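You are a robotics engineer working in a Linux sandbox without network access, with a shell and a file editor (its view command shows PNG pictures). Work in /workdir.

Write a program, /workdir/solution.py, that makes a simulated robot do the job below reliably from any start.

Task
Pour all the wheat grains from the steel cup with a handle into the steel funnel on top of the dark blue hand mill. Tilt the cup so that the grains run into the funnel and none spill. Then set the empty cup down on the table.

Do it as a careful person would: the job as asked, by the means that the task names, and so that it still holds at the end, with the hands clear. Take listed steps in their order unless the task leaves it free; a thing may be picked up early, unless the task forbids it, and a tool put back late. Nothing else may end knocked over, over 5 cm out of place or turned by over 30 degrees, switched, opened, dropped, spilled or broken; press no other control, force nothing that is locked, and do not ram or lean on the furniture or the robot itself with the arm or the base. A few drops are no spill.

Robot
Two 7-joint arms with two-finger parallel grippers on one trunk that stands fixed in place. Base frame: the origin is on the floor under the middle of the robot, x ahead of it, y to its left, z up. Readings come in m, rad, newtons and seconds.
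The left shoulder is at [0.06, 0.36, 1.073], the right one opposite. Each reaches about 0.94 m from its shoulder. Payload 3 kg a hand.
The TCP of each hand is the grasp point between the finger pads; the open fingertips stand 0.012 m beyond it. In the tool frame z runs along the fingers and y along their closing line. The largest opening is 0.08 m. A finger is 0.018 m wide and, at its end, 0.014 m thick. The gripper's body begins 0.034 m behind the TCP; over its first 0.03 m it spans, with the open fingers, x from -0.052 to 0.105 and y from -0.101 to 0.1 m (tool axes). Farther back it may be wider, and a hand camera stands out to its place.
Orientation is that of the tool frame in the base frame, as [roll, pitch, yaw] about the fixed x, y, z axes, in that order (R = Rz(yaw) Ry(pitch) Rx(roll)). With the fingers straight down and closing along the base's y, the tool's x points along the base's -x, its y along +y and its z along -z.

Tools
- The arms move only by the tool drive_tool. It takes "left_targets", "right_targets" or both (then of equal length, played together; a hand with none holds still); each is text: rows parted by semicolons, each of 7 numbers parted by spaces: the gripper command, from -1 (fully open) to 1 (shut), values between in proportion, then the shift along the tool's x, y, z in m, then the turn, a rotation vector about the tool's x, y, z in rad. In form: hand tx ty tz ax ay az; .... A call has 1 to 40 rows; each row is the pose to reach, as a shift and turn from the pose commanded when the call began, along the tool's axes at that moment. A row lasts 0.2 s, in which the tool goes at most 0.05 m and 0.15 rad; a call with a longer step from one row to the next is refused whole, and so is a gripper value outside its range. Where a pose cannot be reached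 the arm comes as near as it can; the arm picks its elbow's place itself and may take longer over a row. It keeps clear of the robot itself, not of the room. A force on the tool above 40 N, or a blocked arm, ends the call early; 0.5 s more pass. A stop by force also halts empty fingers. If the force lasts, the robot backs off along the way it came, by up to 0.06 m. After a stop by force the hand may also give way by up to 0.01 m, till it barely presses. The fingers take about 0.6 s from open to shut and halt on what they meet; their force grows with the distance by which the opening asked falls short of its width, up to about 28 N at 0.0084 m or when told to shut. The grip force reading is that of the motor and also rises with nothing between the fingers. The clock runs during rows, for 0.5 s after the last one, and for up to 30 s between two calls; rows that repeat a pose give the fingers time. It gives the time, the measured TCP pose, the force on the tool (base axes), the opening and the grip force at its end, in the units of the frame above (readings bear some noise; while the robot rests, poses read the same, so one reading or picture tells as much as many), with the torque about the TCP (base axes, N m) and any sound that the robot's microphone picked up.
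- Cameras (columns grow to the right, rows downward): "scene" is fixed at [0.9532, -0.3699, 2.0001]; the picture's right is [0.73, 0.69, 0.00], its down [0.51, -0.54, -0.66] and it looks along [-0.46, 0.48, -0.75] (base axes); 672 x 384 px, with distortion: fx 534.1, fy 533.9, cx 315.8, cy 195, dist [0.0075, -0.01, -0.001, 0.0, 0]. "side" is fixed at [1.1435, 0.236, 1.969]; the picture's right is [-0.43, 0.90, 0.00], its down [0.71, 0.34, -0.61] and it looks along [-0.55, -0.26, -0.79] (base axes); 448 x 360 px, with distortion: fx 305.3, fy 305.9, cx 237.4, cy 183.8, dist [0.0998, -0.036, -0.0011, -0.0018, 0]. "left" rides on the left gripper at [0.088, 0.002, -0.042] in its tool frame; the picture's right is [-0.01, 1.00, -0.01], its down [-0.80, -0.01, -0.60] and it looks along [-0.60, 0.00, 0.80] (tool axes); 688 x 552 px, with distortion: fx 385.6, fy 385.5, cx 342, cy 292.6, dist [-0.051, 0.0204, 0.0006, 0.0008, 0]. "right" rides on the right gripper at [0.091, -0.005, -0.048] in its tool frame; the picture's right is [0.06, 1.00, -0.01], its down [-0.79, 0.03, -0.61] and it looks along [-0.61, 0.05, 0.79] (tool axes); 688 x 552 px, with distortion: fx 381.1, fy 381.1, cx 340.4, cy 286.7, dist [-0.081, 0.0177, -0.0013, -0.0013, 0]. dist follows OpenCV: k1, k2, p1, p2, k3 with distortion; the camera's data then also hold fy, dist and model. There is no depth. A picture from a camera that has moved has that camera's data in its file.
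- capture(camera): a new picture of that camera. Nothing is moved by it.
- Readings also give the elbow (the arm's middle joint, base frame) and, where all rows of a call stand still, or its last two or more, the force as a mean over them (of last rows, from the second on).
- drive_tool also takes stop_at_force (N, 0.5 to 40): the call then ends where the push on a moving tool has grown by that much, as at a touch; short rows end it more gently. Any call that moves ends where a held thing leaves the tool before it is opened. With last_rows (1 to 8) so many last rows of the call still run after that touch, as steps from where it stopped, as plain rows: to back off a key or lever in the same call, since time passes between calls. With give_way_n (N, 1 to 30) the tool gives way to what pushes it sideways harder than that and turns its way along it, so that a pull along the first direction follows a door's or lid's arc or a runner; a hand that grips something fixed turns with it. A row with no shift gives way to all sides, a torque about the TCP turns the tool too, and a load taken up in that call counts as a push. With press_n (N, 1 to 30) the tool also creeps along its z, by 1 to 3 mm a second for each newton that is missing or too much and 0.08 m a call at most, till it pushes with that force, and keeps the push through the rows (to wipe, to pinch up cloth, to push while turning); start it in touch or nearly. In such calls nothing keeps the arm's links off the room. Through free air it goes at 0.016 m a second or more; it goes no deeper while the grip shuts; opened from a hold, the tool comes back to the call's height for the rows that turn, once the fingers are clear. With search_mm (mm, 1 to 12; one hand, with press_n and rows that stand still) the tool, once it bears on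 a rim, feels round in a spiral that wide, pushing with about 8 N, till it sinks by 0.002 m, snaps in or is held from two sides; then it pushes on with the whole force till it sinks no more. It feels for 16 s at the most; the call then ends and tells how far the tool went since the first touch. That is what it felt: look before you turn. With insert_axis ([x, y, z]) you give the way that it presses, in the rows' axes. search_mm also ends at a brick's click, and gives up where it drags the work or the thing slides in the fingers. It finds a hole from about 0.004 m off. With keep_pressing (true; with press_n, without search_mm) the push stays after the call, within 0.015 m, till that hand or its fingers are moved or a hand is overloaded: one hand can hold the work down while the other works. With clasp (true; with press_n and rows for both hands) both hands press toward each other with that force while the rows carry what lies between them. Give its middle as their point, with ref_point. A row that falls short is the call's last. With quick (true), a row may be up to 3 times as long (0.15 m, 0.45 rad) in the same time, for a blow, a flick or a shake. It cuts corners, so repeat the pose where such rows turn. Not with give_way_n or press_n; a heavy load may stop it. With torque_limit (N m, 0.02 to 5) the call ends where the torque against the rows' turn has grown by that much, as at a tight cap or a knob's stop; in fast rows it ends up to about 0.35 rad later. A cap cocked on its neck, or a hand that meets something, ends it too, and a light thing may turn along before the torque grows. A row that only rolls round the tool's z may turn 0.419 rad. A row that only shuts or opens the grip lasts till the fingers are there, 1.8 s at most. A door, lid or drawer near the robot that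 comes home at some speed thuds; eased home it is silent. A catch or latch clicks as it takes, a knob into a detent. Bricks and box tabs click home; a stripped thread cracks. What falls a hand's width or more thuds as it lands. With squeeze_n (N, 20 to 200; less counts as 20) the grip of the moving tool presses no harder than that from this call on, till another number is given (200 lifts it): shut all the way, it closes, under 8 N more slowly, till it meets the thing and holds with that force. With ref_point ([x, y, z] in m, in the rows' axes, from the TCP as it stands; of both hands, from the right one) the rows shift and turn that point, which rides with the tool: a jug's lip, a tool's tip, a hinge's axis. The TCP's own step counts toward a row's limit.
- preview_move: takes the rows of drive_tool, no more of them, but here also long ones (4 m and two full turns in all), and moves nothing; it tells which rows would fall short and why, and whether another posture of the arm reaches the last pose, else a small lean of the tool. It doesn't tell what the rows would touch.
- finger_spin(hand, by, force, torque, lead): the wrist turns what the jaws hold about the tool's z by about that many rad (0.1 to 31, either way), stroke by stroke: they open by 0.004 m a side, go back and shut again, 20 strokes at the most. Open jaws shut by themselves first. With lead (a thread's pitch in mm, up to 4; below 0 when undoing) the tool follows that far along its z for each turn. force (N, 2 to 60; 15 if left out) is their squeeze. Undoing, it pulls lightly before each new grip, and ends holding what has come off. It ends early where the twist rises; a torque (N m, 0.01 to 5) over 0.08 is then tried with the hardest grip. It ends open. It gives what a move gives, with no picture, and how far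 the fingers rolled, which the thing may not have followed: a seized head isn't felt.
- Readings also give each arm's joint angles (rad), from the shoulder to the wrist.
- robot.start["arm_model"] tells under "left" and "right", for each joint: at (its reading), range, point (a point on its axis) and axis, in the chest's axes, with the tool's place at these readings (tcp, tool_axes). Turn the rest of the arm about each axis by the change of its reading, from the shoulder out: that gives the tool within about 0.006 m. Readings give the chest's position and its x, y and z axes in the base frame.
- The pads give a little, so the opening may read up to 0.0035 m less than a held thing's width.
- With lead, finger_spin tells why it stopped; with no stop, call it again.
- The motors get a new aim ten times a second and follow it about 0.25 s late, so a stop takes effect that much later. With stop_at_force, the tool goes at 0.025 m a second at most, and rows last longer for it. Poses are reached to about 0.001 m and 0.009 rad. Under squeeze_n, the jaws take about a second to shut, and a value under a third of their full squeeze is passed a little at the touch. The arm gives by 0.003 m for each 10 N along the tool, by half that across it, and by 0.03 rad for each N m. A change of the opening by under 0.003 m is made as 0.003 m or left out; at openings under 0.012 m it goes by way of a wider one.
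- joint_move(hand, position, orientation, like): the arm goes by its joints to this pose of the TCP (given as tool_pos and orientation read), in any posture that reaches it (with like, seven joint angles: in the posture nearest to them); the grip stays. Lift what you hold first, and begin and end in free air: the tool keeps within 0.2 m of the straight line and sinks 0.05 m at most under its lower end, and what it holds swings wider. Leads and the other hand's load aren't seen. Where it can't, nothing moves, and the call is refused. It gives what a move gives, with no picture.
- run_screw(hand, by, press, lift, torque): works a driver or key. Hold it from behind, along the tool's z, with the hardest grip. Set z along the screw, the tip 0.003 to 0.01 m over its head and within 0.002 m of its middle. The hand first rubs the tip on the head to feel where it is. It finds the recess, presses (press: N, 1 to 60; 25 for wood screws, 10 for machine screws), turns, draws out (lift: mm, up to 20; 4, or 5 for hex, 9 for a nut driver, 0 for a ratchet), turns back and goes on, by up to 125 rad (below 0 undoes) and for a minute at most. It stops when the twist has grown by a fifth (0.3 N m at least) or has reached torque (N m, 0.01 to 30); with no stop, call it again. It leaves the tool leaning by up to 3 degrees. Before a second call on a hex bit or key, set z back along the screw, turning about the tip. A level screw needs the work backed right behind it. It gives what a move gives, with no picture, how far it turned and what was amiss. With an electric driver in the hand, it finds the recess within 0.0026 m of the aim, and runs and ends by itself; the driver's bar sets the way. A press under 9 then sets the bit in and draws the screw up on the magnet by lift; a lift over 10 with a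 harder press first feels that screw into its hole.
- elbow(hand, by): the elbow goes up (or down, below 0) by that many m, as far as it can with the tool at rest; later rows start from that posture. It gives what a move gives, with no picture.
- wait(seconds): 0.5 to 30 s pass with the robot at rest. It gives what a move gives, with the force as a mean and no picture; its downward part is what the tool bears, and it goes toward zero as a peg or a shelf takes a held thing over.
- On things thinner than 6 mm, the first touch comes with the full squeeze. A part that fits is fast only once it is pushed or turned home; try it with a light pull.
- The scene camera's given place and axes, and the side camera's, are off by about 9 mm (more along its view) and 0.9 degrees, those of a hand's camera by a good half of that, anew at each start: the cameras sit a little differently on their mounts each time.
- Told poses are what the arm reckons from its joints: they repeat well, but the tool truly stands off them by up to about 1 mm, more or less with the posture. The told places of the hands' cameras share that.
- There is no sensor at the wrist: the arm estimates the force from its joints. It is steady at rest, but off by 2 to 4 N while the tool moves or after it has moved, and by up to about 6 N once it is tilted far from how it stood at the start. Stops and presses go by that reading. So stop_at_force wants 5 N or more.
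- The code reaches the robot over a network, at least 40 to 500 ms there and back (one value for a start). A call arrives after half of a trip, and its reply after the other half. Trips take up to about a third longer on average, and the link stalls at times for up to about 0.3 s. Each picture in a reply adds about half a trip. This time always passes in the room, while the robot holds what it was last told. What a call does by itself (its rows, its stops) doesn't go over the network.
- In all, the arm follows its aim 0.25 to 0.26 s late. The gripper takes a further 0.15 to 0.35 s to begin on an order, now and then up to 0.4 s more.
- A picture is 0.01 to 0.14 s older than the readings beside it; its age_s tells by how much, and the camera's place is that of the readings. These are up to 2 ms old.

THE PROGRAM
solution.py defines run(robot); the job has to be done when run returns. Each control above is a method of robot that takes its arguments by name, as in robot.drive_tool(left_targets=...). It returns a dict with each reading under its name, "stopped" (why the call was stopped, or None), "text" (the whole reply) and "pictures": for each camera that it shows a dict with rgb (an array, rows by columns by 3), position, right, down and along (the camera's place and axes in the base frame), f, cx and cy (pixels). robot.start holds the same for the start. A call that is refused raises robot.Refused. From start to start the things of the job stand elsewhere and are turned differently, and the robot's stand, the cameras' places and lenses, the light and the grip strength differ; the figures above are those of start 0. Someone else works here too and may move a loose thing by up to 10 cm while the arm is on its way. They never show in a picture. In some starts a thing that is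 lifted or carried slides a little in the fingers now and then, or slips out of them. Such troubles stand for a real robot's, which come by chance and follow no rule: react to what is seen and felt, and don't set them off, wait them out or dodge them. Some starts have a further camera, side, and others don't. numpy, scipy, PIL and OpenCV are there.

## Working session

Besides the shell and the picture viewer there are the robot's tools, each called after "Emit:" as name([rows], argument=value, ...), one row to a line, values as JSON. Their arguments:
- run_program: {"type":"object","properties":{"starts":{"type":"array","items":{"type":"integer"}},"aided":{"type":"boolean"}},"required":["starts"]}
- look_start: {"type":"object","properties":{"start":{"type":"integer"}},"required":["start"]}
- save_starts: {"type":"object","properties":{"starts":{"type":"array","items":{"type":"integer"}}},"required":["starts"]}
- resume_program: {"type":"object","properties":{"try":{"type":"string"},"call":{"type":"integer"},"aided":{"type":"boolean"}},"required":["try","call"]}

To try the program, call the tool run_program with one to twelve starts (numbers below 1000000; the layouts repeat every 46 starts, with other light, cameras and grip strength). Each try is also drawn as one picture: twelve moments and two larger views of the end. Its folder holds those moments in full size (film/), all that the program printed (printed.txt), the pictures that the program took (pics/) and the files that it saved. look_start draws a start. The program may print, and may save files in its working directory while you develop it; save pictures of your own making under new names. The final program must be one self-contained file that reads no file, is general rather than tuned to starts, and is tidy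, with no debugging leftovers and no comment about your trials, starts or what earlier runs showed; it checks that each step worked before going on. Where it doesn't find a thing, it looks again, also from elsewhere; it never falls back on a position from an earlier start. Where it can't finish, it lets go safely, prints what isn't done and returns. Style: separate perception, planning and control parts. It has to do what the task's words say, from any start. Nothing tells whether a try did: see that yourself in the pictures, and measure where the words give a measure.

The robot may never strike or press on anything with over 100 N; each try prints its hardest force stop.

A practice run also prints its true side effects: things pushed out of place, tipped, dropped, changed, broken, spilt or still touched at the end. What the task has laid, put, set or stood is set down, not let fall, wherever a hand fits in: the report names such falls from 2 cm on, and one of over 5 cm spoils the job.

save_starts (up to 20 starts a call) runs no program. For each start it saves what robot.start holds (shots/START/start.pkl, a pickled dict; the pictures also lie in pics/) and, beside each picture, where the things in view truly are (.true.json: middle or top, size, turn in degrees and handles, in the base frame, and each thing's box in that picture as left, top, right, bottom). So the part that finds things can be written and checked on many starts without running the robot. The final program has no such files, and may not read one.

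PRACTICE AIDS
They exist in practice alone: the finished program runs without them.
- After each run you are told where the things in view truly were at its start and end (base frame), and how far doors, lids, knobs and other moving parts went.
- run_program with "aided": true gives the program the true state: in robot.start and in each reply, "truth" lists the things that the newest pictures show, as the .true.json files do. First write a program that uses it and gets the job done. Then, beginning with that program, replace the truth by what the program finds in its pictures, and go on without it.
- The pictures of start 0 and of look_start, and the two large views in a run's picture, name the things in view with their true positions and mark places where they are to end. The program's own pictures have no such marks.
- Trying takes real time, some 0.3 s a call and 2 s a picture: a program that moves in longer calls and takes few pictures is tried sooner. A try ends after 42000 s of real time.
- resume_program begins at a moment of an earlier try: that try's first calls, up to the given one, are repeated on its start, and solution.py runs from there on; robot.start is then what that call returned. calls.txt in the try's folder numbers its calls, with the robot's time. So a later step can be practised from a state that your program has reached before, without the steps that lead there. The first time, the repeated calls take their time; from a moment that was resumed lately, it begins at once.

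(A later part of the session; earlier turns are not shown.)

```bash
cd /workdir; ls; ls runs | tail -20; cat runs/038_start188/log.txt | tail -80
```

```text
__pycache__
dev
pics
runs
shots
solution.py
src
start0
viz
036_start171
036_start242
037_start34
037_start35
037_start36
037_start37
037_start38
037_start39
037_start40
037_start41
037_start42
037_start43
037_start44
037_start45
038_start132
038_start178
038_start188
038_start82
038_start86
038_start89
 154.8 joint r [ 0.434 -0.222  1.313] q [ 0.47 -0.49 -0.02  1.96 -0.17  1.62 -1.4 ] dq 0.01 room 0.130 gap 0.0359 F [-1. -2.  0.] 
 157.0 joint r [ 0.32  -0.45   1.453] q [ 0.4  -0.62 -0.33  1.55 -0.23  2.17 -0.61] dq 0.03 room 0.324 gap 0.0359 F [-1. -2. -1.] 
 157.0 SEE 32 locate_cups [array([ 0.409, -0.096,  0.937]), array([ 0.937, -1.176,  0.937])] true ([0.436, -0.085, 0.893], 0)
 157.0 SEE 33 locate_newcomers [array([ 0.415, -0.08 ,  0.892])] true ([0.436, -0.085, 0.893], 0)
 161.3 joint r [ 0.405 -0.055  1.102] q [ 0.52  0.07  0.36  1.89 -0.33  1.76 -0.47] dq 0.11 room 0.161 gap 0.0359 F [ 1. -3. -1.] 
 161.3 SEE 34 find [ 0.415 -0.098  0.935] cup err [-0.6 -0.9 -1. ]
 161.3 SEE 35 cup_pose yaw 30 true 30.0
 161.3 SEE 36 bare_table 
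 161.3 PLAN right ease 1.00 cost 0.18 side -1 pitch 79 ang 56 spot None
 165.2 drive r [ 0.405 -0.055  1.102] q [ 0.52  0.07  0.36  1.89 -0.33  1.76 -0.47]  room 0.160 gap 0.0359 F [ 0. -3. -1.] 
 167.6 joint r [ 0.394 -0.045  1.092] q [ 0.52 -0.13  0.33  2.13 -0.22  1.41 -1.34] dq 0.00 room 0.140 gap 0.0359 F [-2. -2. -2.] 
 169.9 joint r [ 0.387 -0.044  1.093] q [ 0.5  -0.33  0.31  2.37 -0.1   1.05 -2.2 ] dq 0.00 room 0.161 gap 0.0359 F [-0. -2. -1.] 
 171.1 drive r [ 0.387 -0.044  1.093] q [ 0.5  -0.33  0.31  2.37 -0.1   1.05 -2.2 ]  room 0.161 gap 0.0359 F [ 0. -2. -1.] 
 171.1 SEE 37 find [ 0.417 -0.097  0.935] cup err [ 1.6 -0.6 -1.1]
 171.1 SEE 38 cup_again tilt 0.0 true 0 err [ 2. -1. -1.]
 174.3 drive r [ 0.408 -0.057  0.975] q [ 0.46 -0.14  0.3   2.51 -0.22  0.73 -2.12]  room 0.100 gap 0.0359 F [ 1. -0.  2.] 
 174.3 SEE 39 find [ 0.417 -0.097  0.936] cup err [ 1.3  0.2 -0.1]
 174.3 SEE 40 cup_again tilt 0.0 true 0 err [1. 0. 0.]
 179.1 drive r [ 0.419 -0.062  0.908] q [ 0.42  0.03  0.29  2.53 -0.38  0.56 -2.01]  room 0.058 gap 0.0359 F [-1. -1.  0.] 
 181.2 drive r [ 0.419 -0.062  0.908] q [ 0.42  0.03  0.29  2.53 -0.37  0.56 -2.01]  room 0.058 gap 0.0029 F [-1. -2.  1.] 
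 181.2 SEE 41 cup_in_hand tilt 1.5 true 0 err [ 1. -0. -1.] rot [-0.4  1.5 -0.1] pos [ 19.3  28.6 -26.2]
 185.1 drive r [ 0.419 -0.063  1.021] q [ 0.46 -0.21  0.28  2.45 -0.17  0.84 -2.2 ]  room 0.108 gap 0.0029 F [ 0. -2. -2.] 
 185.1 SEE 42 cup_in_hand tilt 1.7 true 0 err [ 0. -1. -1.] rot [-0.1  0.2 -0. ] pos [ 19.6  28.4 -26. ]
 190.6 drive r [ 0.414 -0.133  1.295] q [ 0.52 -0.48  0.08  2.01 -0.07  1.49 -2.91]  room 0.158 gap 0.0029 F [ 0. -1. -4.] 
 190.6 SEE 43 cup_in_hand tilt 0.6 true 2 err [ 2. -1. -1.] rot [-0.1 -0.4 -0. ] pos [ 19.2  28.5 -26.9]
 195.9 drive r [ 0.502 -0.124  1.321] q [ 0.39 -0.2  -0.07  1.72  0.44  1.57 -2.3 ]  room 0.096 gap 0.0029 F [-0. -2. -2.] 
 195.9 SEE 44 cup_in_hand tilt 34.9 true 36 err [ 1. -2. -0.] rot [-0.5 -0.2 -0.1] pos [ 19.   28.6 -27.5]
 201.2 drive r [ 0.648 -0.202  1.318] q [ 0.29 -0.14 -0.19  1.87  0.94  1.01 -2.15]  room 0.050 gap 0.0029 F [-1. -2. -2.] 
 201.2 SEE 45 cup_in_hand tilt 65.5 true 66 err [ 0. -2. -1.] rot [ 0.1 -0.6  0. ] pos [ 18.8  28.8 -27.5]
 207.5 drive r [ 0.649 -0.238  1.319] q [ 0.29 -0.17 -0.31  2.03  1.58  1.11 -2.61]  room 0.018 gap 0.0029 F [-2. -5. -3.] 
 207.5 SEE 46 cup_in_hand tilt 94.5 true 96 err [ 1. -1. -1.] rot [-0.2  0.4 -0. ] pos [ 18.8  28.6 -26.9]
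 214.1 drive r [ 0.633 -0.275  1.345] q [ 0.29 -0.15 -0.42  2.17  2.07  1.47 -2.86]  room 0.019 gap 0.0029 F [ 1. -5. -2.] 
 217.0 wait r [ 0.633 -0.275  1.345] q [ 0.29 -0.15 -0.42  2.17  2.07  1.47 -2.86]  room 0.019 gap 0.0029 F [ 0. -5. -2.] 
 217.0 SEE 47 cup_in_hand tilt 124.8 true 126 err [1. 0. 1.] rot [0.1 0.3 0. ] pos [ 19.1  28.3 -26.6]
 225.3 drive r [ 0.413 -0.133  1.294] q [ 0.5  -0.49  0.09  2.02 -0.06  1.47 -2.91]  room 0.156 gap 0.0 F [-0. -0. -1.] {'stopped': 'stopped in row 31 (right hand): the held thing left the tool; the commanded pose is now the measured one', 'heard': 'thud', 'stopped in row 31 (right hand)': 'the held thing left the tool; the commanded pose is now the measured one'}
 227.5 drive r [ 0.414 -0.133  1.294] q [ 0.5  -0.49  0.09  2.02 -0.06  1.47 -2.91]  room 0.156 gap 0.0359 F [ 0.  0. -1.] {'heard': 'thud'}
 229.5 joint r [ 0.415 -0.209  1.347] q [ 0.47 -0.52 -0.01  1.9  -0.1   1.65 -2.33] dq 0.01 room 0.169 gap 0.0359 F [-0. -2. -0.] 
 231.4 joint r [ 0.401 -0.29   1.392] q [ 0.46 -0.56 -0.13  1.78 -0.14  1.83 -1.76] dq 0.00 room 0.208 gap 0.0359 F [-2. -2.  0.] 
 233.3 joint r [ 0.369 -0.373  1.427] q [ 0.44 -0.59 -0.23  1.67 -0.19  2.   -1.18] dq 0.01 room 0.269 gap 0.0359 F [-1. -1. -1.] 
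 235.2 joint r [ 0.32  -0.45   1.453] q [ 0.4  -0.62 -0.33  1.54 -0.23  2.18 -0.61] dq 0.03 room 0.325 gap 0.0359 F [-1. -1. -1.] 
 235.2 SEE 48 locate_cups [array([ 0.934, -1.17 ,  0.937])] true ([0.302, 0.397, 0.018], 85)
 235.2 SEE 49 locate_newcomers [] true ([0.302, 0.397, 0.018], 85)
 239.6 joint l [0.32  0.45  1.453] q [ 0.17 -0.58 -0.23  1.55 -0.15  2.15 -0.29] dq 0.04 room 0.317 gap 0.0359 F [-0.  0.  1.] 
 241.4 joint r [ 0.32  -0.45   1.453] q [ 0.29 -0.6  -0.28  1.55 -0.19  2.16 -0.23] dq 0.03 room 0.318 gap 0.0359 F [-1. -1.  0.] 
 241.4 SEE 50 locate_cups [] true ([0.302, 0.397, 0.018], 85)
 241.4 SEE 51 locate_newcomers [array([ 0.885, -0.22 ,  0.892]), array([0.21 , 0.205, 0.892])] true ([0.302, 0.397, 0.018], 85)
 246.4 joint l [0.321 0.45  1.453] q [ 0.3  -0.6  -0.29  1.55 -0.19  2.16 -0.66] dq 0.03 room 0.325 gap 0.0359 F [-1. -0.  1.] 
 249.0 joint r [ 0.594 -0.125  1.406] q [ 0.57  0.15  0.06  1.1  -0.58  1.77 -0.7 ] dq 0.14 room 0.189 gap 0.0359 F [ 0. -1. -1.] 
 251.4 joint r [ 0.806 -0.105  1.035] q [ 0.71  0.95 -0.26  1.01 -1.03  1.4  -1.25] dq 0.01 room 0.074 gap 0.0359 F [ 0. -4. -2.] 
 251.4 SEE 52 cup_pose NONE
 251.4 SEE 53 fallen_cup NONE
 261.8 joint r [ 0.58  -0.11   1.417] q [ 0.77  0.14 -0.12  1.11 -0.58  1.77 -0.9 ] dq 0.02 room 0.204 gap 0.0359 F [-2. -3. -1.] 
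 264.9 joint r [ 0.321 -0.45   1.453] q [ 0.41 -0.62 -0.33  1.54 -0.23  2.17 -0.61] dq 0.02 room 0.326 gap 0.0359 F [-2. -1.  1.] 
 267.7 joint l [0.244 0.143 1.081] q [ 0.37 -0.44  0.5   2.42  0.04  1.74 -0.29] dq 0.02 room 0.107 gap 0.0359 F [ 0. -1.  1.] 
 270.4 joint l [0.306 0.123 1.049] q [0.43 0.04 0.32 2.12 0.04 1.94 0.05] dq 0.02 room 0.171 gap 0.0359 F [ 2. -2.  1.] 
 272.8 joint l [0.231 0.081 1.049] q [ 0.63 -0.03  0.53  2.21 -0.2   1.9  -0.22] dq 0.04 room 0.155 gap 0.0359 F [ 0. -2. -2.] 
 275.5 joint l [0.337 0.204 1.049] q [ 0.21 -0.08  0.11  2.27  0.28  1.87  0.27] dq 0.11 room 0.161 gap 0.0359 F [ 1. -3.  3.] 
 278.5 joint l [0.146 0.097 1.049] q [ 0.82 -0.37  0.73  2.5  -0.3   1.71 -0.6 ] dq 0.01 room 0.109 gap 0.0359 F [-2. -0. -2.] 
 278.5 SEE 54 fallen_cup NONE
 311.2 joint l [0.312 0.159 1.276] q [ 0.62 -0.5   0.2   2.02 -0.27  1.95 -0.82] dq 0.02 room 0.227 gap 0.0359 F [ 0. -0. -1.] 
 314.0 joint l [0.322 0.449 1.453] q [ 0.46 -0.62 -0.35  1.54 -0.24  2.18 -1.02] dq 0.01 room 0.326 gap 0.0359 F [-1.  0.  1.] 
 316.5 joint r [ 0.321 -0.45   1.453] q [ 0.54 -0.65 -0.38  1.54 -0.28  2.19 -0.97] dq 0.01 room 0.325 gap 0.0359 F [-0. -2. -2.] 
 316.5 SEE 55 locate_cups [] true ([0.302, 0.397, 0.018], 85)
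 316.5 SEE 56 locate_newcomers [array([0.235, 0.35 , 0.892]), array([ 0.8  , -0.045,  0.892])] true ([0.302, 0.397, 0.018], 85)
 321.4 joint r [ 0.32  -0.45   1.453] q [ 0.39 -0.61 -0.32  1.55 -0.22  2.17 -0.62] dq 0.04 room 0.325 gap 0.0359 F [-3.  0.  0.] 
 324.7 joint l [0.331 0.268 1.049] q [ 0.3  -0.14  0.17  2.34 -0.18  1.88 -0.2 ] dq 0.01 room 0.129 gap 0.0359 F [ 2. -3.  1.] 
 327.2 joint l [0.362 0.349 1.049] q [ 0.07 -0.07 -0.05  2.26  0.02  1.91  0.02] dq 0.14 room 0.144 gap 0.0359 F [ 3. -1.  3.] 
 329.8 joint l [0.307 0.349 1.08 ] q [-0.06 -0.5   0.08  2.52  0.04  1.77 -0.01] dq 0.01 room 0.072 gap 0.0359 F [ 2. -1.  2.] 
 332.5 joint l [0.333 0.431 1.049] q [-0.29 -0.17 -0.14  2.37  0.22  1.87  0.24] dq 0.01 room 0.126 gap 0.0359 F [ 2. -1.  4.] 
 335.6 joint l [0.256 0.226 1.049] q [ 0.49 -0.42  0.44  2.59 -0.3   1.77 -0.51] dq 0.00 room 0.077 gap 0.0359 F [ 0. -1. -2.] 
 335.6 SEE 57 fallen_cup NONE
 369.0 joint l [0.355 0.265 1.258] q [ 0.39 -0.51  0.08  2.07 -0.24  1.96 -0.58] dq 0.02 room 0.215 gap 0.0359 F [ 0. -1.  1.] 
 371.0 joint l [0.32  0.45  1.453] q [ 0.31 -0.6  -0.3   1.55 -0.2   2.16 -0.66] dq 0.02 room 0.325 gap 0.0359 F [-1. -0.  2.] 
 374.0 joint r [ 0.591 -0.226  1.391] q [ 0.55 -0.05 -0.04  1.47 -0.74  1.65 -0.92] dq 0.04 room 0.160 gap 0.0359 F [-0. -2. -2.] 
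 376.2 joint r [0.718 0.009 1.066] q [ 0.7   0.6  -0.    1.4  -1.05  1.19 -1.3 ] dq 0.01 room 0.123 gap 0.0359 F [-1. -1.  0.] 
 378.6 joint r [ 0.762 -0.03   1.087] q [ 0.55  0.64  0.01  1.22 -0.68  1.16 -1.64] dq 0.01 room 0.064 gap 0.0359 F [-2. -1. -1.] 
 382.2 joint r [0.686 0.036 1.034] q [ 0.83  0.66 -0.04  1.46 -1.28  1.32 -1.08] dq 0.01 room 0.133 gap 0.0359 F [-1. -3. -3.] 
 382.2 SEE 58 fallen_cup NONE
 410.6 joint r [ 0.585 -0.262  1.404] q [ 0.62 -0.04 -0.14  1.42 -0.77  1.74 -0.88] dq 0.01 room 0.173 gap 0.0359 F [ 1. -3. -2.] 
 413.4 joint r [ 0.321 -0.449  1.453] q [ 0.4  -0.61 -0.33  1.54 -0.23  2.17 -0.61] dq 0.03 room 0.325 gap 0.0359 F [-1. -1.  0.] 
```

```bash
cd /workdir; cat src/d_control.py
```

```text
# --------------------------------------------------------------------------------------
# Control
# --------------------------------------------------------------------------------------

ROW_TIME = 0.2
MOST_ROWS = 40
WIDEST_GAP = 0.08
APPROACH_GAP = 0.036
ROUNDS = 14
MOST_REPEATS = 3  # of a pour, or of a setback with the cup in the same place


class Hand:
    """Moves one arm and its jaws, and keeps their latest readings."""

    def __init__(self, robot, name):
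        self.robot, self.name = robot, name
        self.arm = Arm(robot.start, name)
        self.camera = HandCamera(robot.start, name)
        self.note(robot.start)
        self.aim, self.opening = self.pose, self.gap

    def note(self, reading):
        self.pose = tool_pose(reading, self.name)
        self.joints = np.array(reading[f"{self.name}_joint angles"])
        self.gap = reading[f"{self.name}_finger_gap"]
        self.stopped = reading["stopped"]

    def look(self):
        picture = self.robot.capture(camera=self.name)["pictures"][self.name]
        return self.camera.view(picture, None if self.pinches() else self.gap)

    def pause(self, seconds):
        self.note(self.robot.wait(seconds=seconds))

    def pinches(self):
        return self.opening == 0 and self.gap > 0.001

    def drive(self, poses, speed=0.12, spin=0.5, **guard):
        """Drive straight from pose to pose, and tell whether the last one was reached."""
        steps = [self.aim]
        for pose in poses:
            distance, angle = apart(steps[-1], pose)
            steps += between(steps[-1], pose, int(max(distance / speed, angle / spin) / ROW_TIME) + 1)
        for first in range(1, len(steps), MOST_ROWS):
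            self.send(steps[first:first + MOST_ROWS], **guard)
            distance, angle = apart(self.pose, self.aim)
            if self.stopped or distance > 0.008 or angle > 0.06:
                self.aim = self.pose
                return False
        return True

    def send(self, steps, **guard):
        local = inv(self.aim) @ steps
        rows = np.c_[np.full(len(steps), np.clip(1 - 2 * self.opening / WIDEST_GAP, -1, 1)),
                     local[:, :3, 3], Rotation.from_matrix(local[:, :3, :3]).as_rotvec()]
        text = "; ".join(" ".join(f"{value:.5f}" for value in row) for row in rows)
        self.note(self.robot.drive_tool(**{f"{self.name}_targets": text}, **guard))
        self.aim = self.pose if self.stopped else steps[-1]

    def move(self, poses, **pace):
        if not self.drive(poses, **pace):
            raise Trouble(f"the {self.name} hand did not get through ({self.stopped or 'out of reach'})")

    def set_jaws(self, opening):
        self.opening = opening
        self.send([self.aim] * 3)

    def travel(self, posture, mill):
        """Go through free air to a posture, and tell whether it was reached."""
        if np.abs(posture - self.joints).max() < 0.05:
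            return True
        for refusals in range(4):
            route = next(islice(routes(self.arm, self.joints, posture, mill), 10 * refusals, None), None)
            if route is not None and all(self.swing(step) for step in route):
                return True
        return False

    def swing(self, posture):
        pose = self.arm.forward(posture[None])[0][0]
        axes = Rotation.from_matrix(pose[:3, :3])
        try:
            self.note(self.robot.joint_move(hand=self.name, position=pose[:3, 3].tolist(),
                                            orientation=axes.as_euler("xyz").tolist(), like=posture.tolist()))
        except self.robot.Refused:
            return False
        self.aim = self.pose if self.stopped else frame(axes.as_matrix(), pose[:3, 3])
        return not self.stopped


class Hold:
    """The cup in a hand, from the grip to the release."""

    def __init__(self, hand, pick, cup, mill, regrips):
        self.hand, self.pick, self.home, self.mill, self.regrips = hand, pick, cup, mill, regrips
        self.grip = pick.grip
        self.trail = []  # the way that the cup has come from above its home

    def cup(self):
        return self.hand.pose @ inv(self.grip.tool)

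    def options(self):
        return [replace(self.pick, grip=self.grip, lifted=self.hand.joints, ease=1.0)]

    def can_reach(self, poses):
        """Whether the arm gets through these poses and keeps off the mill and the table."""
        path = between(self.hand.aim, poses[0], 4) + list(poses[1:])
        return self.hand.arm.follow([path], self.hand.joints, self.mill, berth=POUR_BERTH)[1][0] > 0

    def take(self):
        """Close in on the cup, looking on the way, and pinch its wall."""
        hand = self.hand
        for stage in range(2):
            hand.move([pick_path(self.home @ self.grip.entry)[stage]], speed=0.08)
            seen = cup_again(hand.look(), self.home)
            if seen is None:
                raise Trouble("the cup is no longer where it was seen")
            self.home = seen
        standoff, grasp = pick_path(self.home @ self.grip.entry)[1:3]
        hand.move([standoff, grasp], stop_at_force=7)
        hand.set_jaws(0)
        if self.grip.slant:  # the cup needs room to swing
            hand.drive([shift(0, 0, 0.03) @ grasp], speed=0.025)
            hand.pause(0.5)
        if not hand.pinches() or hand.gap > 1.5 * HANDLE_ROD:
            hand.drive([grasp], stop_at_force=7)
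            hand.set_jaws(APPROACH_GAP)
            raise Trouble("the fingers did not close on the cup's wall")

    def check(self):
        """Make sure that the cup is held, and see how it now sits. Tells whether it was seen."""
        if not self.hand.pinches():
            raise Trouble("the cup has slipped out of the fingers")
        held = cup_in_hand(self.hand.look(), self.hand.pose, inv(self.grip.tool))
        if held is not None:
            self.grip = replace(self.grip, tool=inv(held))
        return held is not None

    def check_firm(self):
        """Make sure that the cup sits deep in the fingers. Each new grip is judged more mildly."""
        if not self.check() and self.regrips < 2:
            raise LooseGrip("the cup is not seen where the fingers should hold it")
        if self.pick.grip.depth() - self.grip.depth() > 0.006 + 0.002 * self.regrips:
            raise LooseGrip("the cup has slid toward the fingertips")

    def lift(self):
        rise = table_height(self.mill) + CUP_HEIGHT + LIFT - self.cup()[2, 3]
        if rise > 0.02:
            self.hand.move([shift(0, 0, rise) @ self.hand.aim], speed=0.06)

    def carry(self, way):
        self.trail += [self.hand.aim, *way]
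        return self.hand.drive(way)

    def pour(self):
        """Bring the cup over the funnel, tilt it stage by stage, and right it again."""
        pour = best_of(pours(self.options(), self.mill))
        if pour is None or not self.carry(pour.way):
            raise Trouble("the cup could not be brought over the funnel")
        try:
            for stage in np.split(TILTS, [3, 5, 7]):
                running = stage[-1] > RUNNING_TILT
                if running:
                    self.check()
                else:
                    self.check_firm()
                poses = pour.funnel @ self.grip.pouring(stage)[0]
                if not self.can_reach(poses):
                    raise LooseGrip("the cup can't be tilted further as it now sits")
                self.hand.move(poses, speed=0.055, spin=0.12 if running else 0.35)
            self.hand.pause(2)
            self.check()
        finally:
            back = TILTS[TILTS < max(tilt_of(self.cup()) - 5 * DEG, DEG)][::-1]
            self.hand.move(pour.funnel @ self.grip.pouring(back)[0], speed=0.095, spin=0.6)

    def lower(self, spot):
        """Lower the cup upright onto a spot, and tell whether it came to bear on the table."""
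        for height, speed in ((0.03, 0.025), (-0.012, 0.012)):
            self.check()
            goal = [shift(0, 0, height) @ spot @ self.grip.tool]
            if not (self.can_reach(goal) and self.hand.drive(goal, speed=speed, stop_at_force=6)):
                break
        self.check()
        return self.cup()[2, 3] < spot[2, 3] + 0.01

    def set_down(self, choices):
        """Stand the cup on one of the first list of spots that will do, else back the way it came."""
        for spots in choices:
            if self.cup()[2, 3] < self.home[2, 3] + 0.005:
                return
            self.lift()
            self.check()
            move = best_of(moves(self.options(), spots, self.mill))
            if move and self.carry(move.way) and self.lower(move.spot):
                return
        self.lift()
        if self.trail:
            nearest = np.argmin([apart(pose, self.hand.pose)[0] for pose in self.trail])
            self.hand.move(self.trail[nearest::-1])
        if not self.lower(self.home):
            raise Trouble("no place was found to stand the cup")

    def release(self, choices):
        """Set the cup down if it is held, at worst on whatever is below it; then open and back away."""
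        hand = self.hand
        try:
            if hand.pinches():
                self.set_down(choices)
        except Trouble as trouble:
            print(f"While setting the cup down: {trouble}.")
            if hand.pinches():
                hand.drive([shift(0, 0, table_height(self.mill) - hand.pose[2, 3]) @ hand.aim], stop_at_force=6)
        hand.set_jaws(APPROACH_GAP)
        if hand.aim[2, 3] < self.home[2, 3] + LIFT:
            hover, standoff = pick_path(hand.aim)[:2]
            if hand.drive([standoff], speed=0.04) and self.can_reach([hover]):
                hand.drive([hover])


class Job:
    def __init__(self, robot):
        self.robot = robot
        self.hands = [Hand(robot, name) for name in HANDS]
        self.mill = self.pourer = self.table = self.first_views = self.first_cup = None
        self.pours = self.relays = self.regrips = 0
        self.spilt = False

    def do(self):
        self.find_mill()
        setbacks = []
        for _ in range(ROUNDS):
            cup, view = self.find_cup()
            if not stands(cup, self.mill):
                self.spilt |= not self.pours and tilt_of(cup) > 45 * DEG
            elif (self.pours or self.spilt) and not holds_grain(view, cup, CUP_INNER_RADIUS):
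                return self.check_grain()
            elif self.pours == MOST_REPEATS:
                raise Trouble("some grains stay in the cup")
            try:
                self.handle(cup)
            except LooseGrip as trouble:
                self.regrips += 1
                print(f"Gripping anew, because {trouble}.")
            except Trouble as trouble:
                setbacks.append(cup)
                if sum(apart(cup, earlier)[0] < 0.02 for earlier in setbacks) >= MOST_REPEATS:
                    raise
                print(f"Looking again, because {trouble}.")
        raise Trouble("the cup was not seen standing empty on the table")

    def rest(self, but=None, glance=0.0):
        for hand in self.hands:
            if hand is not but and not hand.travel(rest_posture(hand.arm, glance), self.mill):
                raise Trouble(f"the {hand.name} arm found no free way to its rest")

    def overviews(self):
        """Pictures from the resting hands, turned another way each time, and from the fixed cameras."""
        for glance in np.array([0, 25, -25]) * DEG:
            self.rest(glance=glance)
            fixed = [View(self.robot.capture(camera=name)["pictures"][name])
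                     for name in self.robot.start["pictures"] if glance and name not in HANDS]
            yield [hand.look() for hand in self.hands] + fixed

    def nearest(self, point):
        return min(self.hands, key=lambda hand: norm(hand.arm.shoulder - point))

    def close_looks(self, target, distance, count=3):
        """Pictures of a point from above, each from another side."""
        hand = self.nearest(target)
        self.rest(but=hand)
        postures = viewpoints(hand.arm, hand.joints, hand.camera.mount, target, distance, self.mill)
        return islice((hand.look() for posture in islice(postures, 8) if hand.travel(posture, self.mill)), count)

    def find_mill(self):
        pictures = self.robot.start["pictures"]
        first = ([hand.camera.view(pictures[hand.name], hand.gap) for hand in self.hands]
                 + [View(picture) for name, picture in pictures.items() if name not in HANDS])
        for views in chain([first], self.overviews()):
            guess = locate_mill(views)
            if guess is None:
                continue
            self.mill = mill_pose(views[:2], guess)
            self.pourer = self.nearest(guess)
            for view in self.close_looks(guess, 0.28):
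                top = FUNNEL_RIM.find(view, guess, 0.08)
                if top is not None:
                    self.mill = mill_pose(views[:2], top)
                    return
        raise Trouble("the mill's funnel was not found")

    def find_cup(self):
        """The cup's pose, and a close picture of it. Also notes where the table is bare."""
        for views in self.overviews():
            self.first_views = self.first_views or views
            guesses = locate_cups(views, self.mill)
            others = locate_newcomers(self.first_views, views, self.mill) + guesses[:1]
            for cup, view in filter(None, chain(map(self.find_standing, guesses), map(self.find_fallen, others))):
                if self.first_cup is None:
                    self.first_cup = cup
                self.table = bare_table(views[:2], self.mill, self.first_cup)
                return cup, view
        raise Trouble("the cup was not found on the table")

    def find_standing(self, guess):
        """Once the cup is poured, its rim has to look level from two sides."""
        found = []
        for view in self.close_looks(guess, 0.25):
            middle = CUP_RIM.find(view, guess, 0.12)
            cup = None if middle is None else cup_pose([view], shift(*middle))
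            if cup is not None:
                found.append((cup, view))
            if len(found) == (2 if self.pours else 1):
                return found[0]
        return None

    def find_fallen(self, guess):
        views = list(self.close_looks(guess, 0.28, 5))
        cup = fallen_cup(views, guess) if views else None
        return None if cup is None else (cup, views[0])

    def handle(self, cup):
        """Take the cup once: to pour it, or to stand it where it can be poured from."""
        arms = [hand.arm for hand in self.hands]
        pick = plan(arms, self.pourer.arm, cup, self.mill, self.table, 0.2 + 0.4 * self.relays)
        if pick is None:
            raise Trouble("neither hand can get at the cup")
        hand = self.hands[arms.index(pick.arm)]
        self.rest(but=hand)
        hand.set_jaws(APPROACH_GAP + pick.grip.slant)
        hand.arm.misses.append((cup @ pick.grip.entry)[:3, 3])  # a miss, until the cup is in the fingers
        if not hand.travel(pick.ready, self.mill):
            raise Trouble(f"the {hand.name} arm found no free way to the cup")
        hold, wanted = Hold(hand, pick, cup, self.mill, self.regrips), []
        try:
            hold.take()
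            hand.arm.misses.pop()
            hold.check_firm()
            hold.lift()
            hold.check_firm()
            if pick.spot is None:
                hold.pour()
                self.pours += 1
            else:
                wanted.append([pick.spot])
                self.relays += 1
        finally:
            if stands(cup, self.mill):
                wanted.append([hold.home])
            hold.release(chain(wanted, islice(free_spots([hand.arm], self.mill, self.table), 3)))

    def check_grain(self):
        if self.spilt:
            raise Trouble("the cup fell over with the wheat in it")
        views = self.close_looks(self.mill[:3, 3], 0.28)
        if not any(holds_grain(view, self.mill, FUNNEL_RADIUS) for view in views):
            raise Trouble("no grain is to be seen in the funnel")


def run(robot):
    job = Job(robot)
    try:
        job.do()
        print("The wheat is in the funnel and the empty cup stands on the table.")
    except (Trouble, robot.Refused) as trouble:
        print(f"Not done: {trouble}. The cup has {'' if job.pours else 'not '}been poured.")
    try:
        job.rest()
    except Trouble as trouble:
        print(f"The hands are not back at rest: {trouble}.")
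```

```bash
cd /workdir; cat src/a_head.py; cat src/b_perception.py | head -330
```

```text
"""Pour the wheat from the steel cup into the funnel of the hand mill and set the cup down.

The cup is wider than the jaws open, so it is pinched by its wall, on the side away from
the lip that the grains run over. Where no arm reaches both cup and funnel, one hand first
stands the cup on a bare spot from which it can be poured. The hand's camera follows how the
cup sits in the fingers: one that slides is gripped anew, one that falls is stood up again.

Poses are 4 x 4 matrices in the base frame. The frames of cup and funnel lie in the middle
of their rims, with z along the axis and out of the mouth.
"""
from copy import copy
from dataclasses import dataclass, replace
from itertools import chain, islice, product

import cv2
import numpy as np
from numpy.linalg import inv, norm
from scipy import ndimage
from scipy.linalg import block_diag
from scipy.optimize import least_squares
from scipy.spatial.transform import Rotation

DEG = np.pi / 180
UP = np.array([0.0, 0.0, 1.0])
HANDS = ("left", "right")

# Shapes of the things, in metres.
CUP_RADIUS = 0.0395
CUP_INNER_RADIUS = 0.0364
CUP_FOOT_RADIUS = 0.033
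CUP_HEEL = 0.007  # radius of the rounding between wall and foot
CUP_HEIGHT = 0.085
CUP_TAPER = 5 * DEG
HANDLE_LINE = np.array([[0.046, 0, -0.010], [0.060, 0, -0.011], [0.075, 0, -0.012],
                        [0.081, 0, -0.020], [0.081, 0, -0.034], [0.080, 0, -0.048],
                        [0.074, 0, -0.055], [0.060, 0, -0.058], [0.046, 0, -0.061]])
HANDLE_ROD = 0.006
FUNNEL_RADIUS = 0.075
FUNNEL_NECK = np.array([0.022, -0.092])  # radius, height
MILL_HEIGHT = 0.364
WORKTOP = 0.86  # usual height of a work table: where the search for the mill begins
MILL_PARTS = {  # capsules (end, end, radius) in the funnel's frame, x away from the crank
    "column": ((0.0, 0, -0.10), (0.0, 0, -0.34), 0.032),
    "barrel": ((-0.04, 0, -0.154), (0.06, 0, -0.154), 0.04),
    "burr": ((0.07, 0, -0.154), (0.08, 0, -0.154), 0.056),
    "chute": ((0.08, 0, -0.205), (0.11, 0, -0.225), 0.025),
    "crank": ((-0.083, 0, -0.154), (-0.083, 0, -0.288), 0.018),
    "crank grip": ((-0.10, 0, -0.288), (-0.165, 0, -0.288), 0.018),
}


class Trouble(Exception):
    """A step did not work out."""


class LooseGrip(Trouble):
    """The cup has to be gripped anew."""


# --------------------------------------------------------------------------------------
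# Geometry
# --------------------------------------------------------------------------------------

def frame(axes, origin=(0, 0, 0)):
    pose = np.zeros(np.shape(axes)[:-2] + (4, 4))
    pose[..., :3, :3], pose[..., :3, 3], pose[..., 3, 3] = axes, origin, 1
    return pose


def shift(x, y, z):
    return frame(np.eye(3), (x, y, z))


def turn(axes, angles):
    return frame(Rotation.from_euler(axes, angles).as_matrix())


def yaws(count):
    """Turns spread evenly round the z axis."""
    return turn("z", np.arange(count)[:, None] * 2 * np.pi / count)


def spokes(count):
    return yaws(count)[:, :3, 0]


def place(pose, points):
    """Points given in a pose's frame, in the frame that the pose is given in."""
    return np.asarray(points) @ np.swapaxes(pose[..., :3, :3], -1, -2) + pose[..., None, :3, 3]


def unit(vectors):
    return vectors / norm(vectors, axis=-1, keepdims=True)


def wrap(angle):
    return (angle + np.pi) % (2 * np.pi) - np.pi


def bearing(vector):
    return np.arctan2(vector[1], vector[0])


def tilt_of(pose):
    return np.arccos(np.clip(pose[2, 2], -1, 1))


def lattice(xs, ys, zs):
    return np.stack(np.meshgrid(xs, ys, zs, indexing="ij"), -1)


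def cube(reach, count):
    steps = np.linspace(-reach, reach, count)
    return lattice(steps, steps, steps).reshape(-1, 3)


def apart(a, b):
    """Distance and angle between two poses."""
    return norm(a[:3, 3] - b[:3, 3]), Rotation.from_matrix(a[:3, :3].T @ b[:3, :3]).magnitude()


def between(a, b, count):
    """So many poses on the straight way from a to b, without a."""
    spin = Rotation.from_matrix(a[:3, :3].T @ b[:3, :3]).as_rotvec()
    return [frame(a[:3, :3] @ Rotation.from_rotvec(spin * s).as_matrix(),
                  a[:3, 3] + s * (b[:3, 3] - a[:3, 3])) for s in np.arange(1, count + 1) / count]


# --------------------------------------------------------------------------------------
# Perception
# --------------------------------------------------------------------------------------

def camera_pose(picture):
    axes = np.transpose([picture[name] for name in ("right", "down", "along")])
    return frame(Rotation.from_matrix(axes).as_matrix(), picture["position"])


def tool_pose(reading, name):
    return frame(Rotation.from_euler("xyz", reading[f"{name}_orientation"]).as_matrix(),
                 reading[f"{name}_tool_pos"])


class View:
    """A picture that is read at points in space."""

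    def __init__(self, picture, pose=None):
        self.rgb = picture["rgb"].astype(np.float32)
        self.pose = camera_pose(picture) if pose is None else pose
        self.eye = self.pose[:3, 3]
        self.focal = np.array([picture["f"], picture.get("fy", picture["f"])])
        self.middle = np.array([picture["cx"], picture["cy"]])
        self.distortion = picture.get("dist", np.zeros(5))
        self.hidden = np.zeros(self.rgb.shape[:2], np.uint8)

    def pixels(self, points):
        local = place(inv(self.pose), points)
        x, y = np.moveaxis(local[..., :2] / local[..., 2:].clip(1e-4), -1, 0)
        k1, k2, p1, p2, k3 = self.distortion
        square = x * x + y * y
        near = square < 2
        gain = np.polyval([k3, k2, k1, 1], square.clip(0, 2))
        bent = [x * gain + near * (2 * p1 * x * y + p2 * (square + 2 * x * x)),
                y * gain + near * (2 * p2 * x * y + p1 * (square + 2 * y * y))]
        return (np.stack(bent, -1) * self.focal + self.middle).clip(-1e4, 1e4).astype(np.float32)

    def pixel_size(self, point):
        return norm(point - self.eye) / self.focal[0]

    def without(self, corners):
        """This view, less the convex body with these corners and what lies behind it."""
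        view = copy(self)
        outline = cv2.convexHull(self.pixels(corners).astype(np.int32))
        view.hidden = cv2.fillConvexPoly(self.hidden.copy(), outline, 1)
        return view

    def read(self, points, blur=0.0):
        """The logarithms of red, green and blue at the points; NaN where they aren't seen."""
        sigma = max(0.8, blur / self.pixel_size(points.reshape(-1, 3).mean(0)))
        tones = np.log(cv2.GaussianBlur(self.rgb, (0, 0), sigma) + 10)
        tones[self.hidden > 0] = np.nan
        pixels = self.pixels(points).reshape(-1, points.shape[-2], 2)
        return cv2.remap(tones, pixels, None, cv2.INTER_LINEAR, borderValue=[np.nan] * 3).reshape(points.shape)


def pad_merit(view, offsets, side, inner, step):
    """For each offset: how clearly the view shows the back and the tip of one finger's dark pad there."""
    def rise(first, last, count, across):
        points = offsets[:, None] + np.linspace(first, last, count) * [1, side, 1]
        return np.nan_to_num(view.read(points + across) - view.read(points - across), nan=0.3)

    back = rise([0.007, inner + 0.0103, -0.0055], [0.007, inner + 0.0103, 0.011], 12, [0, side * step, 0])
    tip = rise([0.007, inner + 0.003, 0.0112], [0.007, inner + 0.013, 0.0112], 6, [0, 0, step])
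    return back.min(2).clip(-1, 1).mean(1) + 0.5 * np.abs(tip).max(2).clip(0, 0.7).mean(1)


class HandCamera:
    """A hand's camera, whose place is corrected by where it sees the pads of both fingers."""

    def __init__(self, start, name):
        picture = start["pictures"][name]
        told = inv(tool_pose(start, name)) @ camera_pose(picture)
        view, inner = View(picture, told), start[f"{name}_finger_gap"] / 2
        error = np.zeros(3)
        for reach, count, step in ((0.021, 29, 0.0012), (0.002, 17, 0.0004)):
            errors = error + cube(reach, count)
            pads = np.array([pad_merit(view, errors, side, inner, step) for side in (-1, 1)])
            best = (pads.mean(0) + pads.min(0)).argmax()
            error = errors[best]
        self.told = told
        self.mount = shift(*-error) @ told if pads[:, best].min() > 0.55 else told

    def view(self, picture, gap=None):
        """A picture of this camera; given the gap between the fingers, these are left out."""
        tool = camera_pose(picture) @ inv(self.told)
        view = View(picture, tool @ self.mount)
        for side in () if gap is None else (-1, 1):
            outline = [(-0.002, 0.014), (0.018, 0.014), (0.04, -0.035), (-0.002, -0.035)]
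            finger = [[x, side * (gap / 2 + y), z] for x in (-0.011, 0.011) for y, z in outline]
            view = view.without(place(tool, finger))
        return view


def blueness(tones):
    return tones[..., 2] - tones[..., 0]


def locate_mill(views):
    """Roughly where the funnel is: over the dark blue column that the views agree on."""
    tops = lattice(np.arange(0.3, 1.1, 0.012), np.arange(-0.8, 0.8, 0.012), [WORKTOP + MILL_HEIGHT])
    columns = tops - np.linspace(0.12, 0.36, 13)[:, None] * UP
    votes = []
    for view in views:
        tones = view.read(columns, blur=0.006)
        blue = (4 * (blueness(tones) + 0.1)).clip(0, 1) * (tones[..., 0] < np.log(110))
        votes.append(np.where(np.isnan(blue), 0.3, blue).mean(-1))
    merit = ndimage.gaussian_filter(np.mean(votes, 0), 1)
    return tops.reshape(-1, 3)[merit.argmax()] if merit.max() > 0.45 else None


def mill_pose(views, top):
    """The funnel's frame, turned so that the crank's grip lies on a dark bar."""
    poses = shift(*top) @ yaws(360)
    bar = np.linspace(*MILL_PARTS["crank grip"][:2], 8)
    merit = 0
    for view in views:
        on, left, right = (view.read(place(poses, bar + [0, y, 0]), blur=0.004)[..., 1] for y in (0, 0.025, -0.025))
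        merit = merit + np.nan_to_num(np.minimum(left, right) - on).clip(0, 1).sum(1)
    return poses[ndimage.gaussian_filter1d(merit, 2, mode="wrap").argmax()]


def table_height(mill):
    return mill[2, 3] - MILL_HEIGHT


def work_area(mill, cell, height):
    """A level grid so high above the table: before the robot, and to either side of the mill."""
    xs, ys = np.arange(0.1, 1.1, cell), mill[1, 3] + np.arange(-0.95, 0.95, cell)
    return lattice(xs, ys, [table_height(mill) + height])[:, :, 0]


def ring_merit(tone, inner, outer):
    """For each cell of a top view: how surely the tone rises between two radii round it, up to 1."""
    first, second = (np.array([np.roll(tone, -np.rint(spoke * radius).astype(int), (0, 1))
                               for spoke in spokes(24)[:, :2]]) for radius in (inner, outer))
    return np.tanh(np.nan_to_num(second - first) / 0.3).mean(0)


def peaks(plane, merit, least):
    """The points of a plane at the two highest peaks of a merit, as far as the arms reach."""
    tops = (merit == ndimage.maximum_filter(merit, 27)) & (merit > least) & (plane[..., 0] < 0.95)
    return list(plane[tops][np.argsort(-merit[tops])][:2])


def locate_cups(views, mill):
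    """Roughly where the views show a dark round mouth of the cup's size, best first."""
    cell = 0.003
    plane = work_area(mill, cell, CUP_HEIGHT)
    merit = 0
    for view in views:
        light = view.read(plane, blur=0.002).mean(-1)
        rise = ring_merit(light, (CUP_RADIUS - 0.009) / cell, (CUP_RADIUS + 0.003) / cell)
        merit = merit + ndimage.maximum_filter(rise.clip(0) ** 3, 7)
    return peaks(plane, ndimage.gaussian_filter(merit, 1.5), 0.4)


def locate_newcomers(earlier, views, mill):
    """Roughly where something darker than before now lies on the table, best first."""
    plane = work_area(mill, 0.005, CUP_RADIUS)
    darker = sum(np.nan_to_num(old.read(plane) - new.read(plane) - 0.1)[..., 0].clip(0, 0.5)
                 for old, new in zip(earlier, views))
    return peaks(plane, ndimage.gaussian_filter(darker, 5), 0.12)


@dataclass
class Rim:
    """A level round edge, across which a certain mix of red, green and blue rises outward."""
    radius: float
    mix: tuple

    def find(self, view, near, reach):
        """The middle of this rim, within reach of a point, or None."""
        cell = self.radius / 24
        span = np.arange(-reach - self.radius, reach + self.radius, cell)
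        heights = np.arange(-0.04, 0.04, 0.04 * norm(near - view.eye))
        planes = np.moveaxis(near + lattice(span, span, heights), 2, 0)
        merit = np.array([ring_merit(tone, 22.5, 25) for tone in view.read(planes, blur=0.6 * cell) @ self.mix])
        middle = guess = planes.reshape(-1, 3)[merit.argmax()]
        tolerance = max(self.radius / 80, 0.6 * view.pixel_size(guess))

        def misses(centre, points):
            eye, rays = view.eye - centre, points - view.eye
            return (norm(eye[:2] - rays[:, :2] * eye[2] / rays[:, 2:], axis=1) - self.radius) / tolerance

        for band in self.radius * np.array([0.12, 0.06, 0.05]):
            points = self.trace(view, middle, band)
            middle = least_squares(lambda centre: np.r_[misses(centre, points), 10 * (centre - guess)],
                                   middle, loss="cauchy", x_scale=0.1).x
        return middle if np.sum(np.abs(misses(middle, points)) < 1.5) > 66 else None

    def trace(self, view, middle, band):
        """Up to 120 points on the clearest edge in a band along the rim."""
        points = middle + spokes(120)[:, None] * (self.radius + np.linspace(-band, band, 41))[:, None]
        tone = view.read(points, blur=band / 12) @ self.mix
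        rise = np.nan_to_num(tone[:, 8:] - tone[:, :-8])
        return points[np.arange(120), rise.argmax(1) + 4][np.isfinite(tone).all(1) & (rise.max(1) > 0.1)]


CUP_RIM = Rim(CUP_INNER_RADIUS, (0, 0, 1))  # from the dark inside to the bright steel
FUNNEL_RIM = Rim(FUNNEL_RADIUS - 0.001, (1, 0, -1))  # from grey steel to reddish wood


def cup_pose(views, body, least=0.37):
    """The frame of the cup's body, turned about its axis to where a steel rod sticks out, or None."""
    poses = body @ yaws(360)
    rods = place(poses, np.concatenate(np.linspace(HANDLE_LINE[:-1], HANDLE_LINE[1:], 3, False, axis=1)))
    hull = place(body, np.r_[CUP_RADIUS * spokes(24), CUP_FOOT_RADIUS * spokes(24) - CUP_HEIGHT * UP])
    merit = 0
    for view in views:
        across = np.cross(np.gradient(rods, axis=1), unit(rods - view.eye))
        strips = rods[:, :, None] + unit(across)[:, :, None] * np.linspace(-0.01, 0.01, 21)[:, None]
        tones = view.without(hull).read(strips, blur=0.0007)
        rod, flanks = tones[:, :, 6:15], np.array([tones[:, :, :3].mean(2), tones[:, :, -3:].mean(2)])
        greyer = blueness(rod).mean(-1) - blueness(flanks).max(0)
        glint = rod[..., 2].max(-1) - flanks[..., 2].max(0)
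        steel = np.nan_to_num(np.tanh((2 * greyer.clip(0) + glint.clip(0)) / 0.7), nan=0.25)
        merit = merit + np.average(steel, 1, norm(across, axis=-1)) / len(views)
    merit = ndimage.gaussian_filter1d(merit, 1.5, mode="wrap")
    return poses[merit.argmax()] if merit.max() > least else None


def cup_outline(eye):
    """The edges of the cup's body as seen from a place in its frame.

    For the rim's inner edge, its outer edge, the foot and the walls: points on the edge,
    the way across it at each, and how much of the picture's edge each stands for.
    """
    ring, heel = spokes(72), (CUP_HEEL - CUP_HEIGHT) * UP
    half = np.arccos(np.clip((CUP_RADIUS + eye[2] * np.tan(CUP_TAPER)) / norm(eye[:2]), -1, 1))
    front = np.abs(wrap(bearing(ring.T) - bearing(eye))) < half
    sides = turn("z", bearing(eye) + [[-half], [half]])[:, :3, 0]

    def edge(points, steps, rounding=0.0):
        rays = points - eye
        across = np.cross(steps, rays) * np.copysign(norm(rays, axis=1) ** -2, rays[:, 2])[:, None]
        return points + rounding * unit(across), unit(across), norm(across, axis=1)

    def arc(radius, shown, middle=0.0, rounding=0.0):
        return edge(radius * ring[shown] + middle, np.cross(UP, radius * ring[shown]) * 5 * DEG, rounding)

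    walls, down = np.linspace(CUP_RADIUS * sides, CUP_FOOT_RADIUS * sides + heel, 20, retstep=True)
    walls = walls[:20 if 0 < half < np.pi else 0]
    return (arc(CUP_INNER_RADIUS, np.full(72, unit(eye)[2] > 0.15)),
            arc(CUP_RADIUS, front | (eye[2] > 0)),
            arc(CUP_FOOT_RADIUS - CUP_HEEL, front == (eye[2] > heel[2]), heel, CUP_HEEL),
            edge(walls.reshape(-1, 3), np.tile(down, (len(walls), 1))))


def outline_merit(view, cup, poses, step):
    """For poses near that of a cup: how well its outline then lies on edges in the view, up to 1."""
    edges = cup_outline(place(inv(cup), view.eye)[0])
    points, across, lengths = map(np.concatenate, zip(*edges))
    kinds = np.repeat(range(4), [len(edge[0]) for edge in edges])
    inside, outside = view.read(place(poses, [[points - step * across], [points + step * across]]), blur=step / 2)
    rise = outside - inside
    found = np.tanh(np.where(kinds == 0, rise[..., 2] / 0.4, np.abs(rise).max(-1) / 0.25))
    weights = lengths * np.take([1, 0.6, 0.3, 0.3], kinds) * (np.isfinite(found).mean(0) + 0.05)
    return np.average(np.nan_to_num(found, nan=0.5), 1, weights)


def fit_cup(views, cup, pivot, leeway, steps):
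    """The pose near that of a cup which lays its outline best on the views' edges, and its merit.

    Each row of leeway is a shift and turn in the pivot's frame by which the cup may be off.
    Mixtures of these are drawn at random, ever closer round the best and with finer steps.
    """
    mean, spread, best = np.zeros(len(leeway)), np.eye(len(leeway)), cup
    dice = np.random.default_rng(0)
    for step in steps:
        draws = dice.multivariate_normal(mean, spread, 700)
        shifts, turns = np.hsplit(draws @ leeway, 2)
        poses = pivot @ frame(Rotation.from_rotvec(turns).as_matrix(), shifts) @ inv(pivot) @ cup
        merit = np.mean([outline_merit(view, best, poses, step) for view in views], 0)
        ranks = np.argsort(0.03 * norm(draws, axis=1) - merit)
        mean, spread, best = draws[ranks[:5]].mean(0), 1.5 * np.cov(draws[ranks[:35]].T), poses[ranks[0]]
    return best, merit[ranks[0]]


def refit_cup(views, cup, reach, steps):
    """A fit of the cup where it may be off by about reach in any way."""
    pivot = cup @ shift(0, 0, -CUP_HEIGHT / 2)
    return fit_cup(views, cup, pivot, reach * np.diag([1, 1, 1, 10, 10, 0])[:5], steps)


def fallen_cup(views, near):
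    """The pose of the cup near a point, however it lies, or None."""
    fits = [(shift(*near) @ yaw @ turn("y", tilt * DEG) @ shift(0, 0, CUP_HEIGHT / 2 + ahead), 0)
            for yaw in yaws(10) for tilt, ahead in ((20, 0), (50, 0), (85, -0.025), (85, 0.025))]
    for reach, steps, kept in ((0.022, np.geomspace(0.01, 0.004, 3), 14), (0.008, np.geomspace(0.004, 0.002, 4), 3),
                               (0.003, np.geomspace(0.002, 0.001, 5), 1)):
        fits = sorted((refit_cup(views, cup, reach, steps) for cup, _ in fits), key=lambda fit: -fit[1])[:kept]
    body, merit = fits[0]
    return cup_pose(views, body, 1 - merit) if merit > 0.55 else None


def cup_again(view, cup):
    """The cup's pose as a new view shows it; None if it is no longer about where it was."""
    if tilt_of(cup) < DEG:
        middle = CUP_RIM.find(view, cup[:3, 3], 0.03)
        seen = None if middle is None else frame(cup[:3, :3], middle)
    else:
        seen, merit = refit_cup([view], cup, 0.003, np.geomspace(0.002, 0.001, 5))
        seen = seen if merit > 0.55 else None
    return seen if seen is not None and apart(seen, cup)[0] < 0.012 else None


def cup_in_hand(view, tool, held):
    """The cup's pose in the tool's frame, where it may have slid or turned from held; None if unseen."""
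    leeway = block_diag(np.diag([0.005, 0.001, 0.008]), [3 * DEG * np.cross(held[:3, 2], [0, 1, 0]), [0, 9 * DEG, 0]])
    cup, merit = fit_cup([view], tool @ held, tool, leeway, np.geomspace(0.0015, 0.0006, 6))
    return inv(tool) @ cup if merit > 0.57 and apart(cup, tool @ held)[1] < 25 * DEG else None


def holds_grain(view, vessel, radius):
    """Whether the floor of cup or funnel, as far as it shows in the mouth, is grainy or has brown patches."""
    floor = spokes(60) * np.linspace(0.004, 0.024, 12)[:, None, None] - 0.078 * UP
    eye = place(inv(vessel), view.eye)[0]
    in_mouth = norm(floor + (eye - floor) * floor[..., 2:] / (floor[..., 2:] - eye[2]), axis=-1) < radius - 0.003
    fine, coarse = (view.read(place(vessel, floor), blur)[in_mouth] for blur in (0.0008, 0.002))
    brown = blueness(fine) < np.nanmedian(blueness(fine)) - 0.3
    return np.nanmedian(np.abs(fine - coarse)[:, 0]) > 0.018 or brown.mean() > 0.02


def table_edges(view, mill):
    """Long straight steps in the table's plane, square to the mill, as (outward direction, distance)."""
    distances = np.arange(0.1, 0.9, 0.004)
    lines = lattice(distances, np.arange(-0.8, 0.8, 0.02), [-MILL_HEIGHT])[:, :, 0]
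    for quarter in range(4):
        frames = [mill @ turn("z", (90 * quarter + skew) * DEG) for skew in range(-7, 8)]
```

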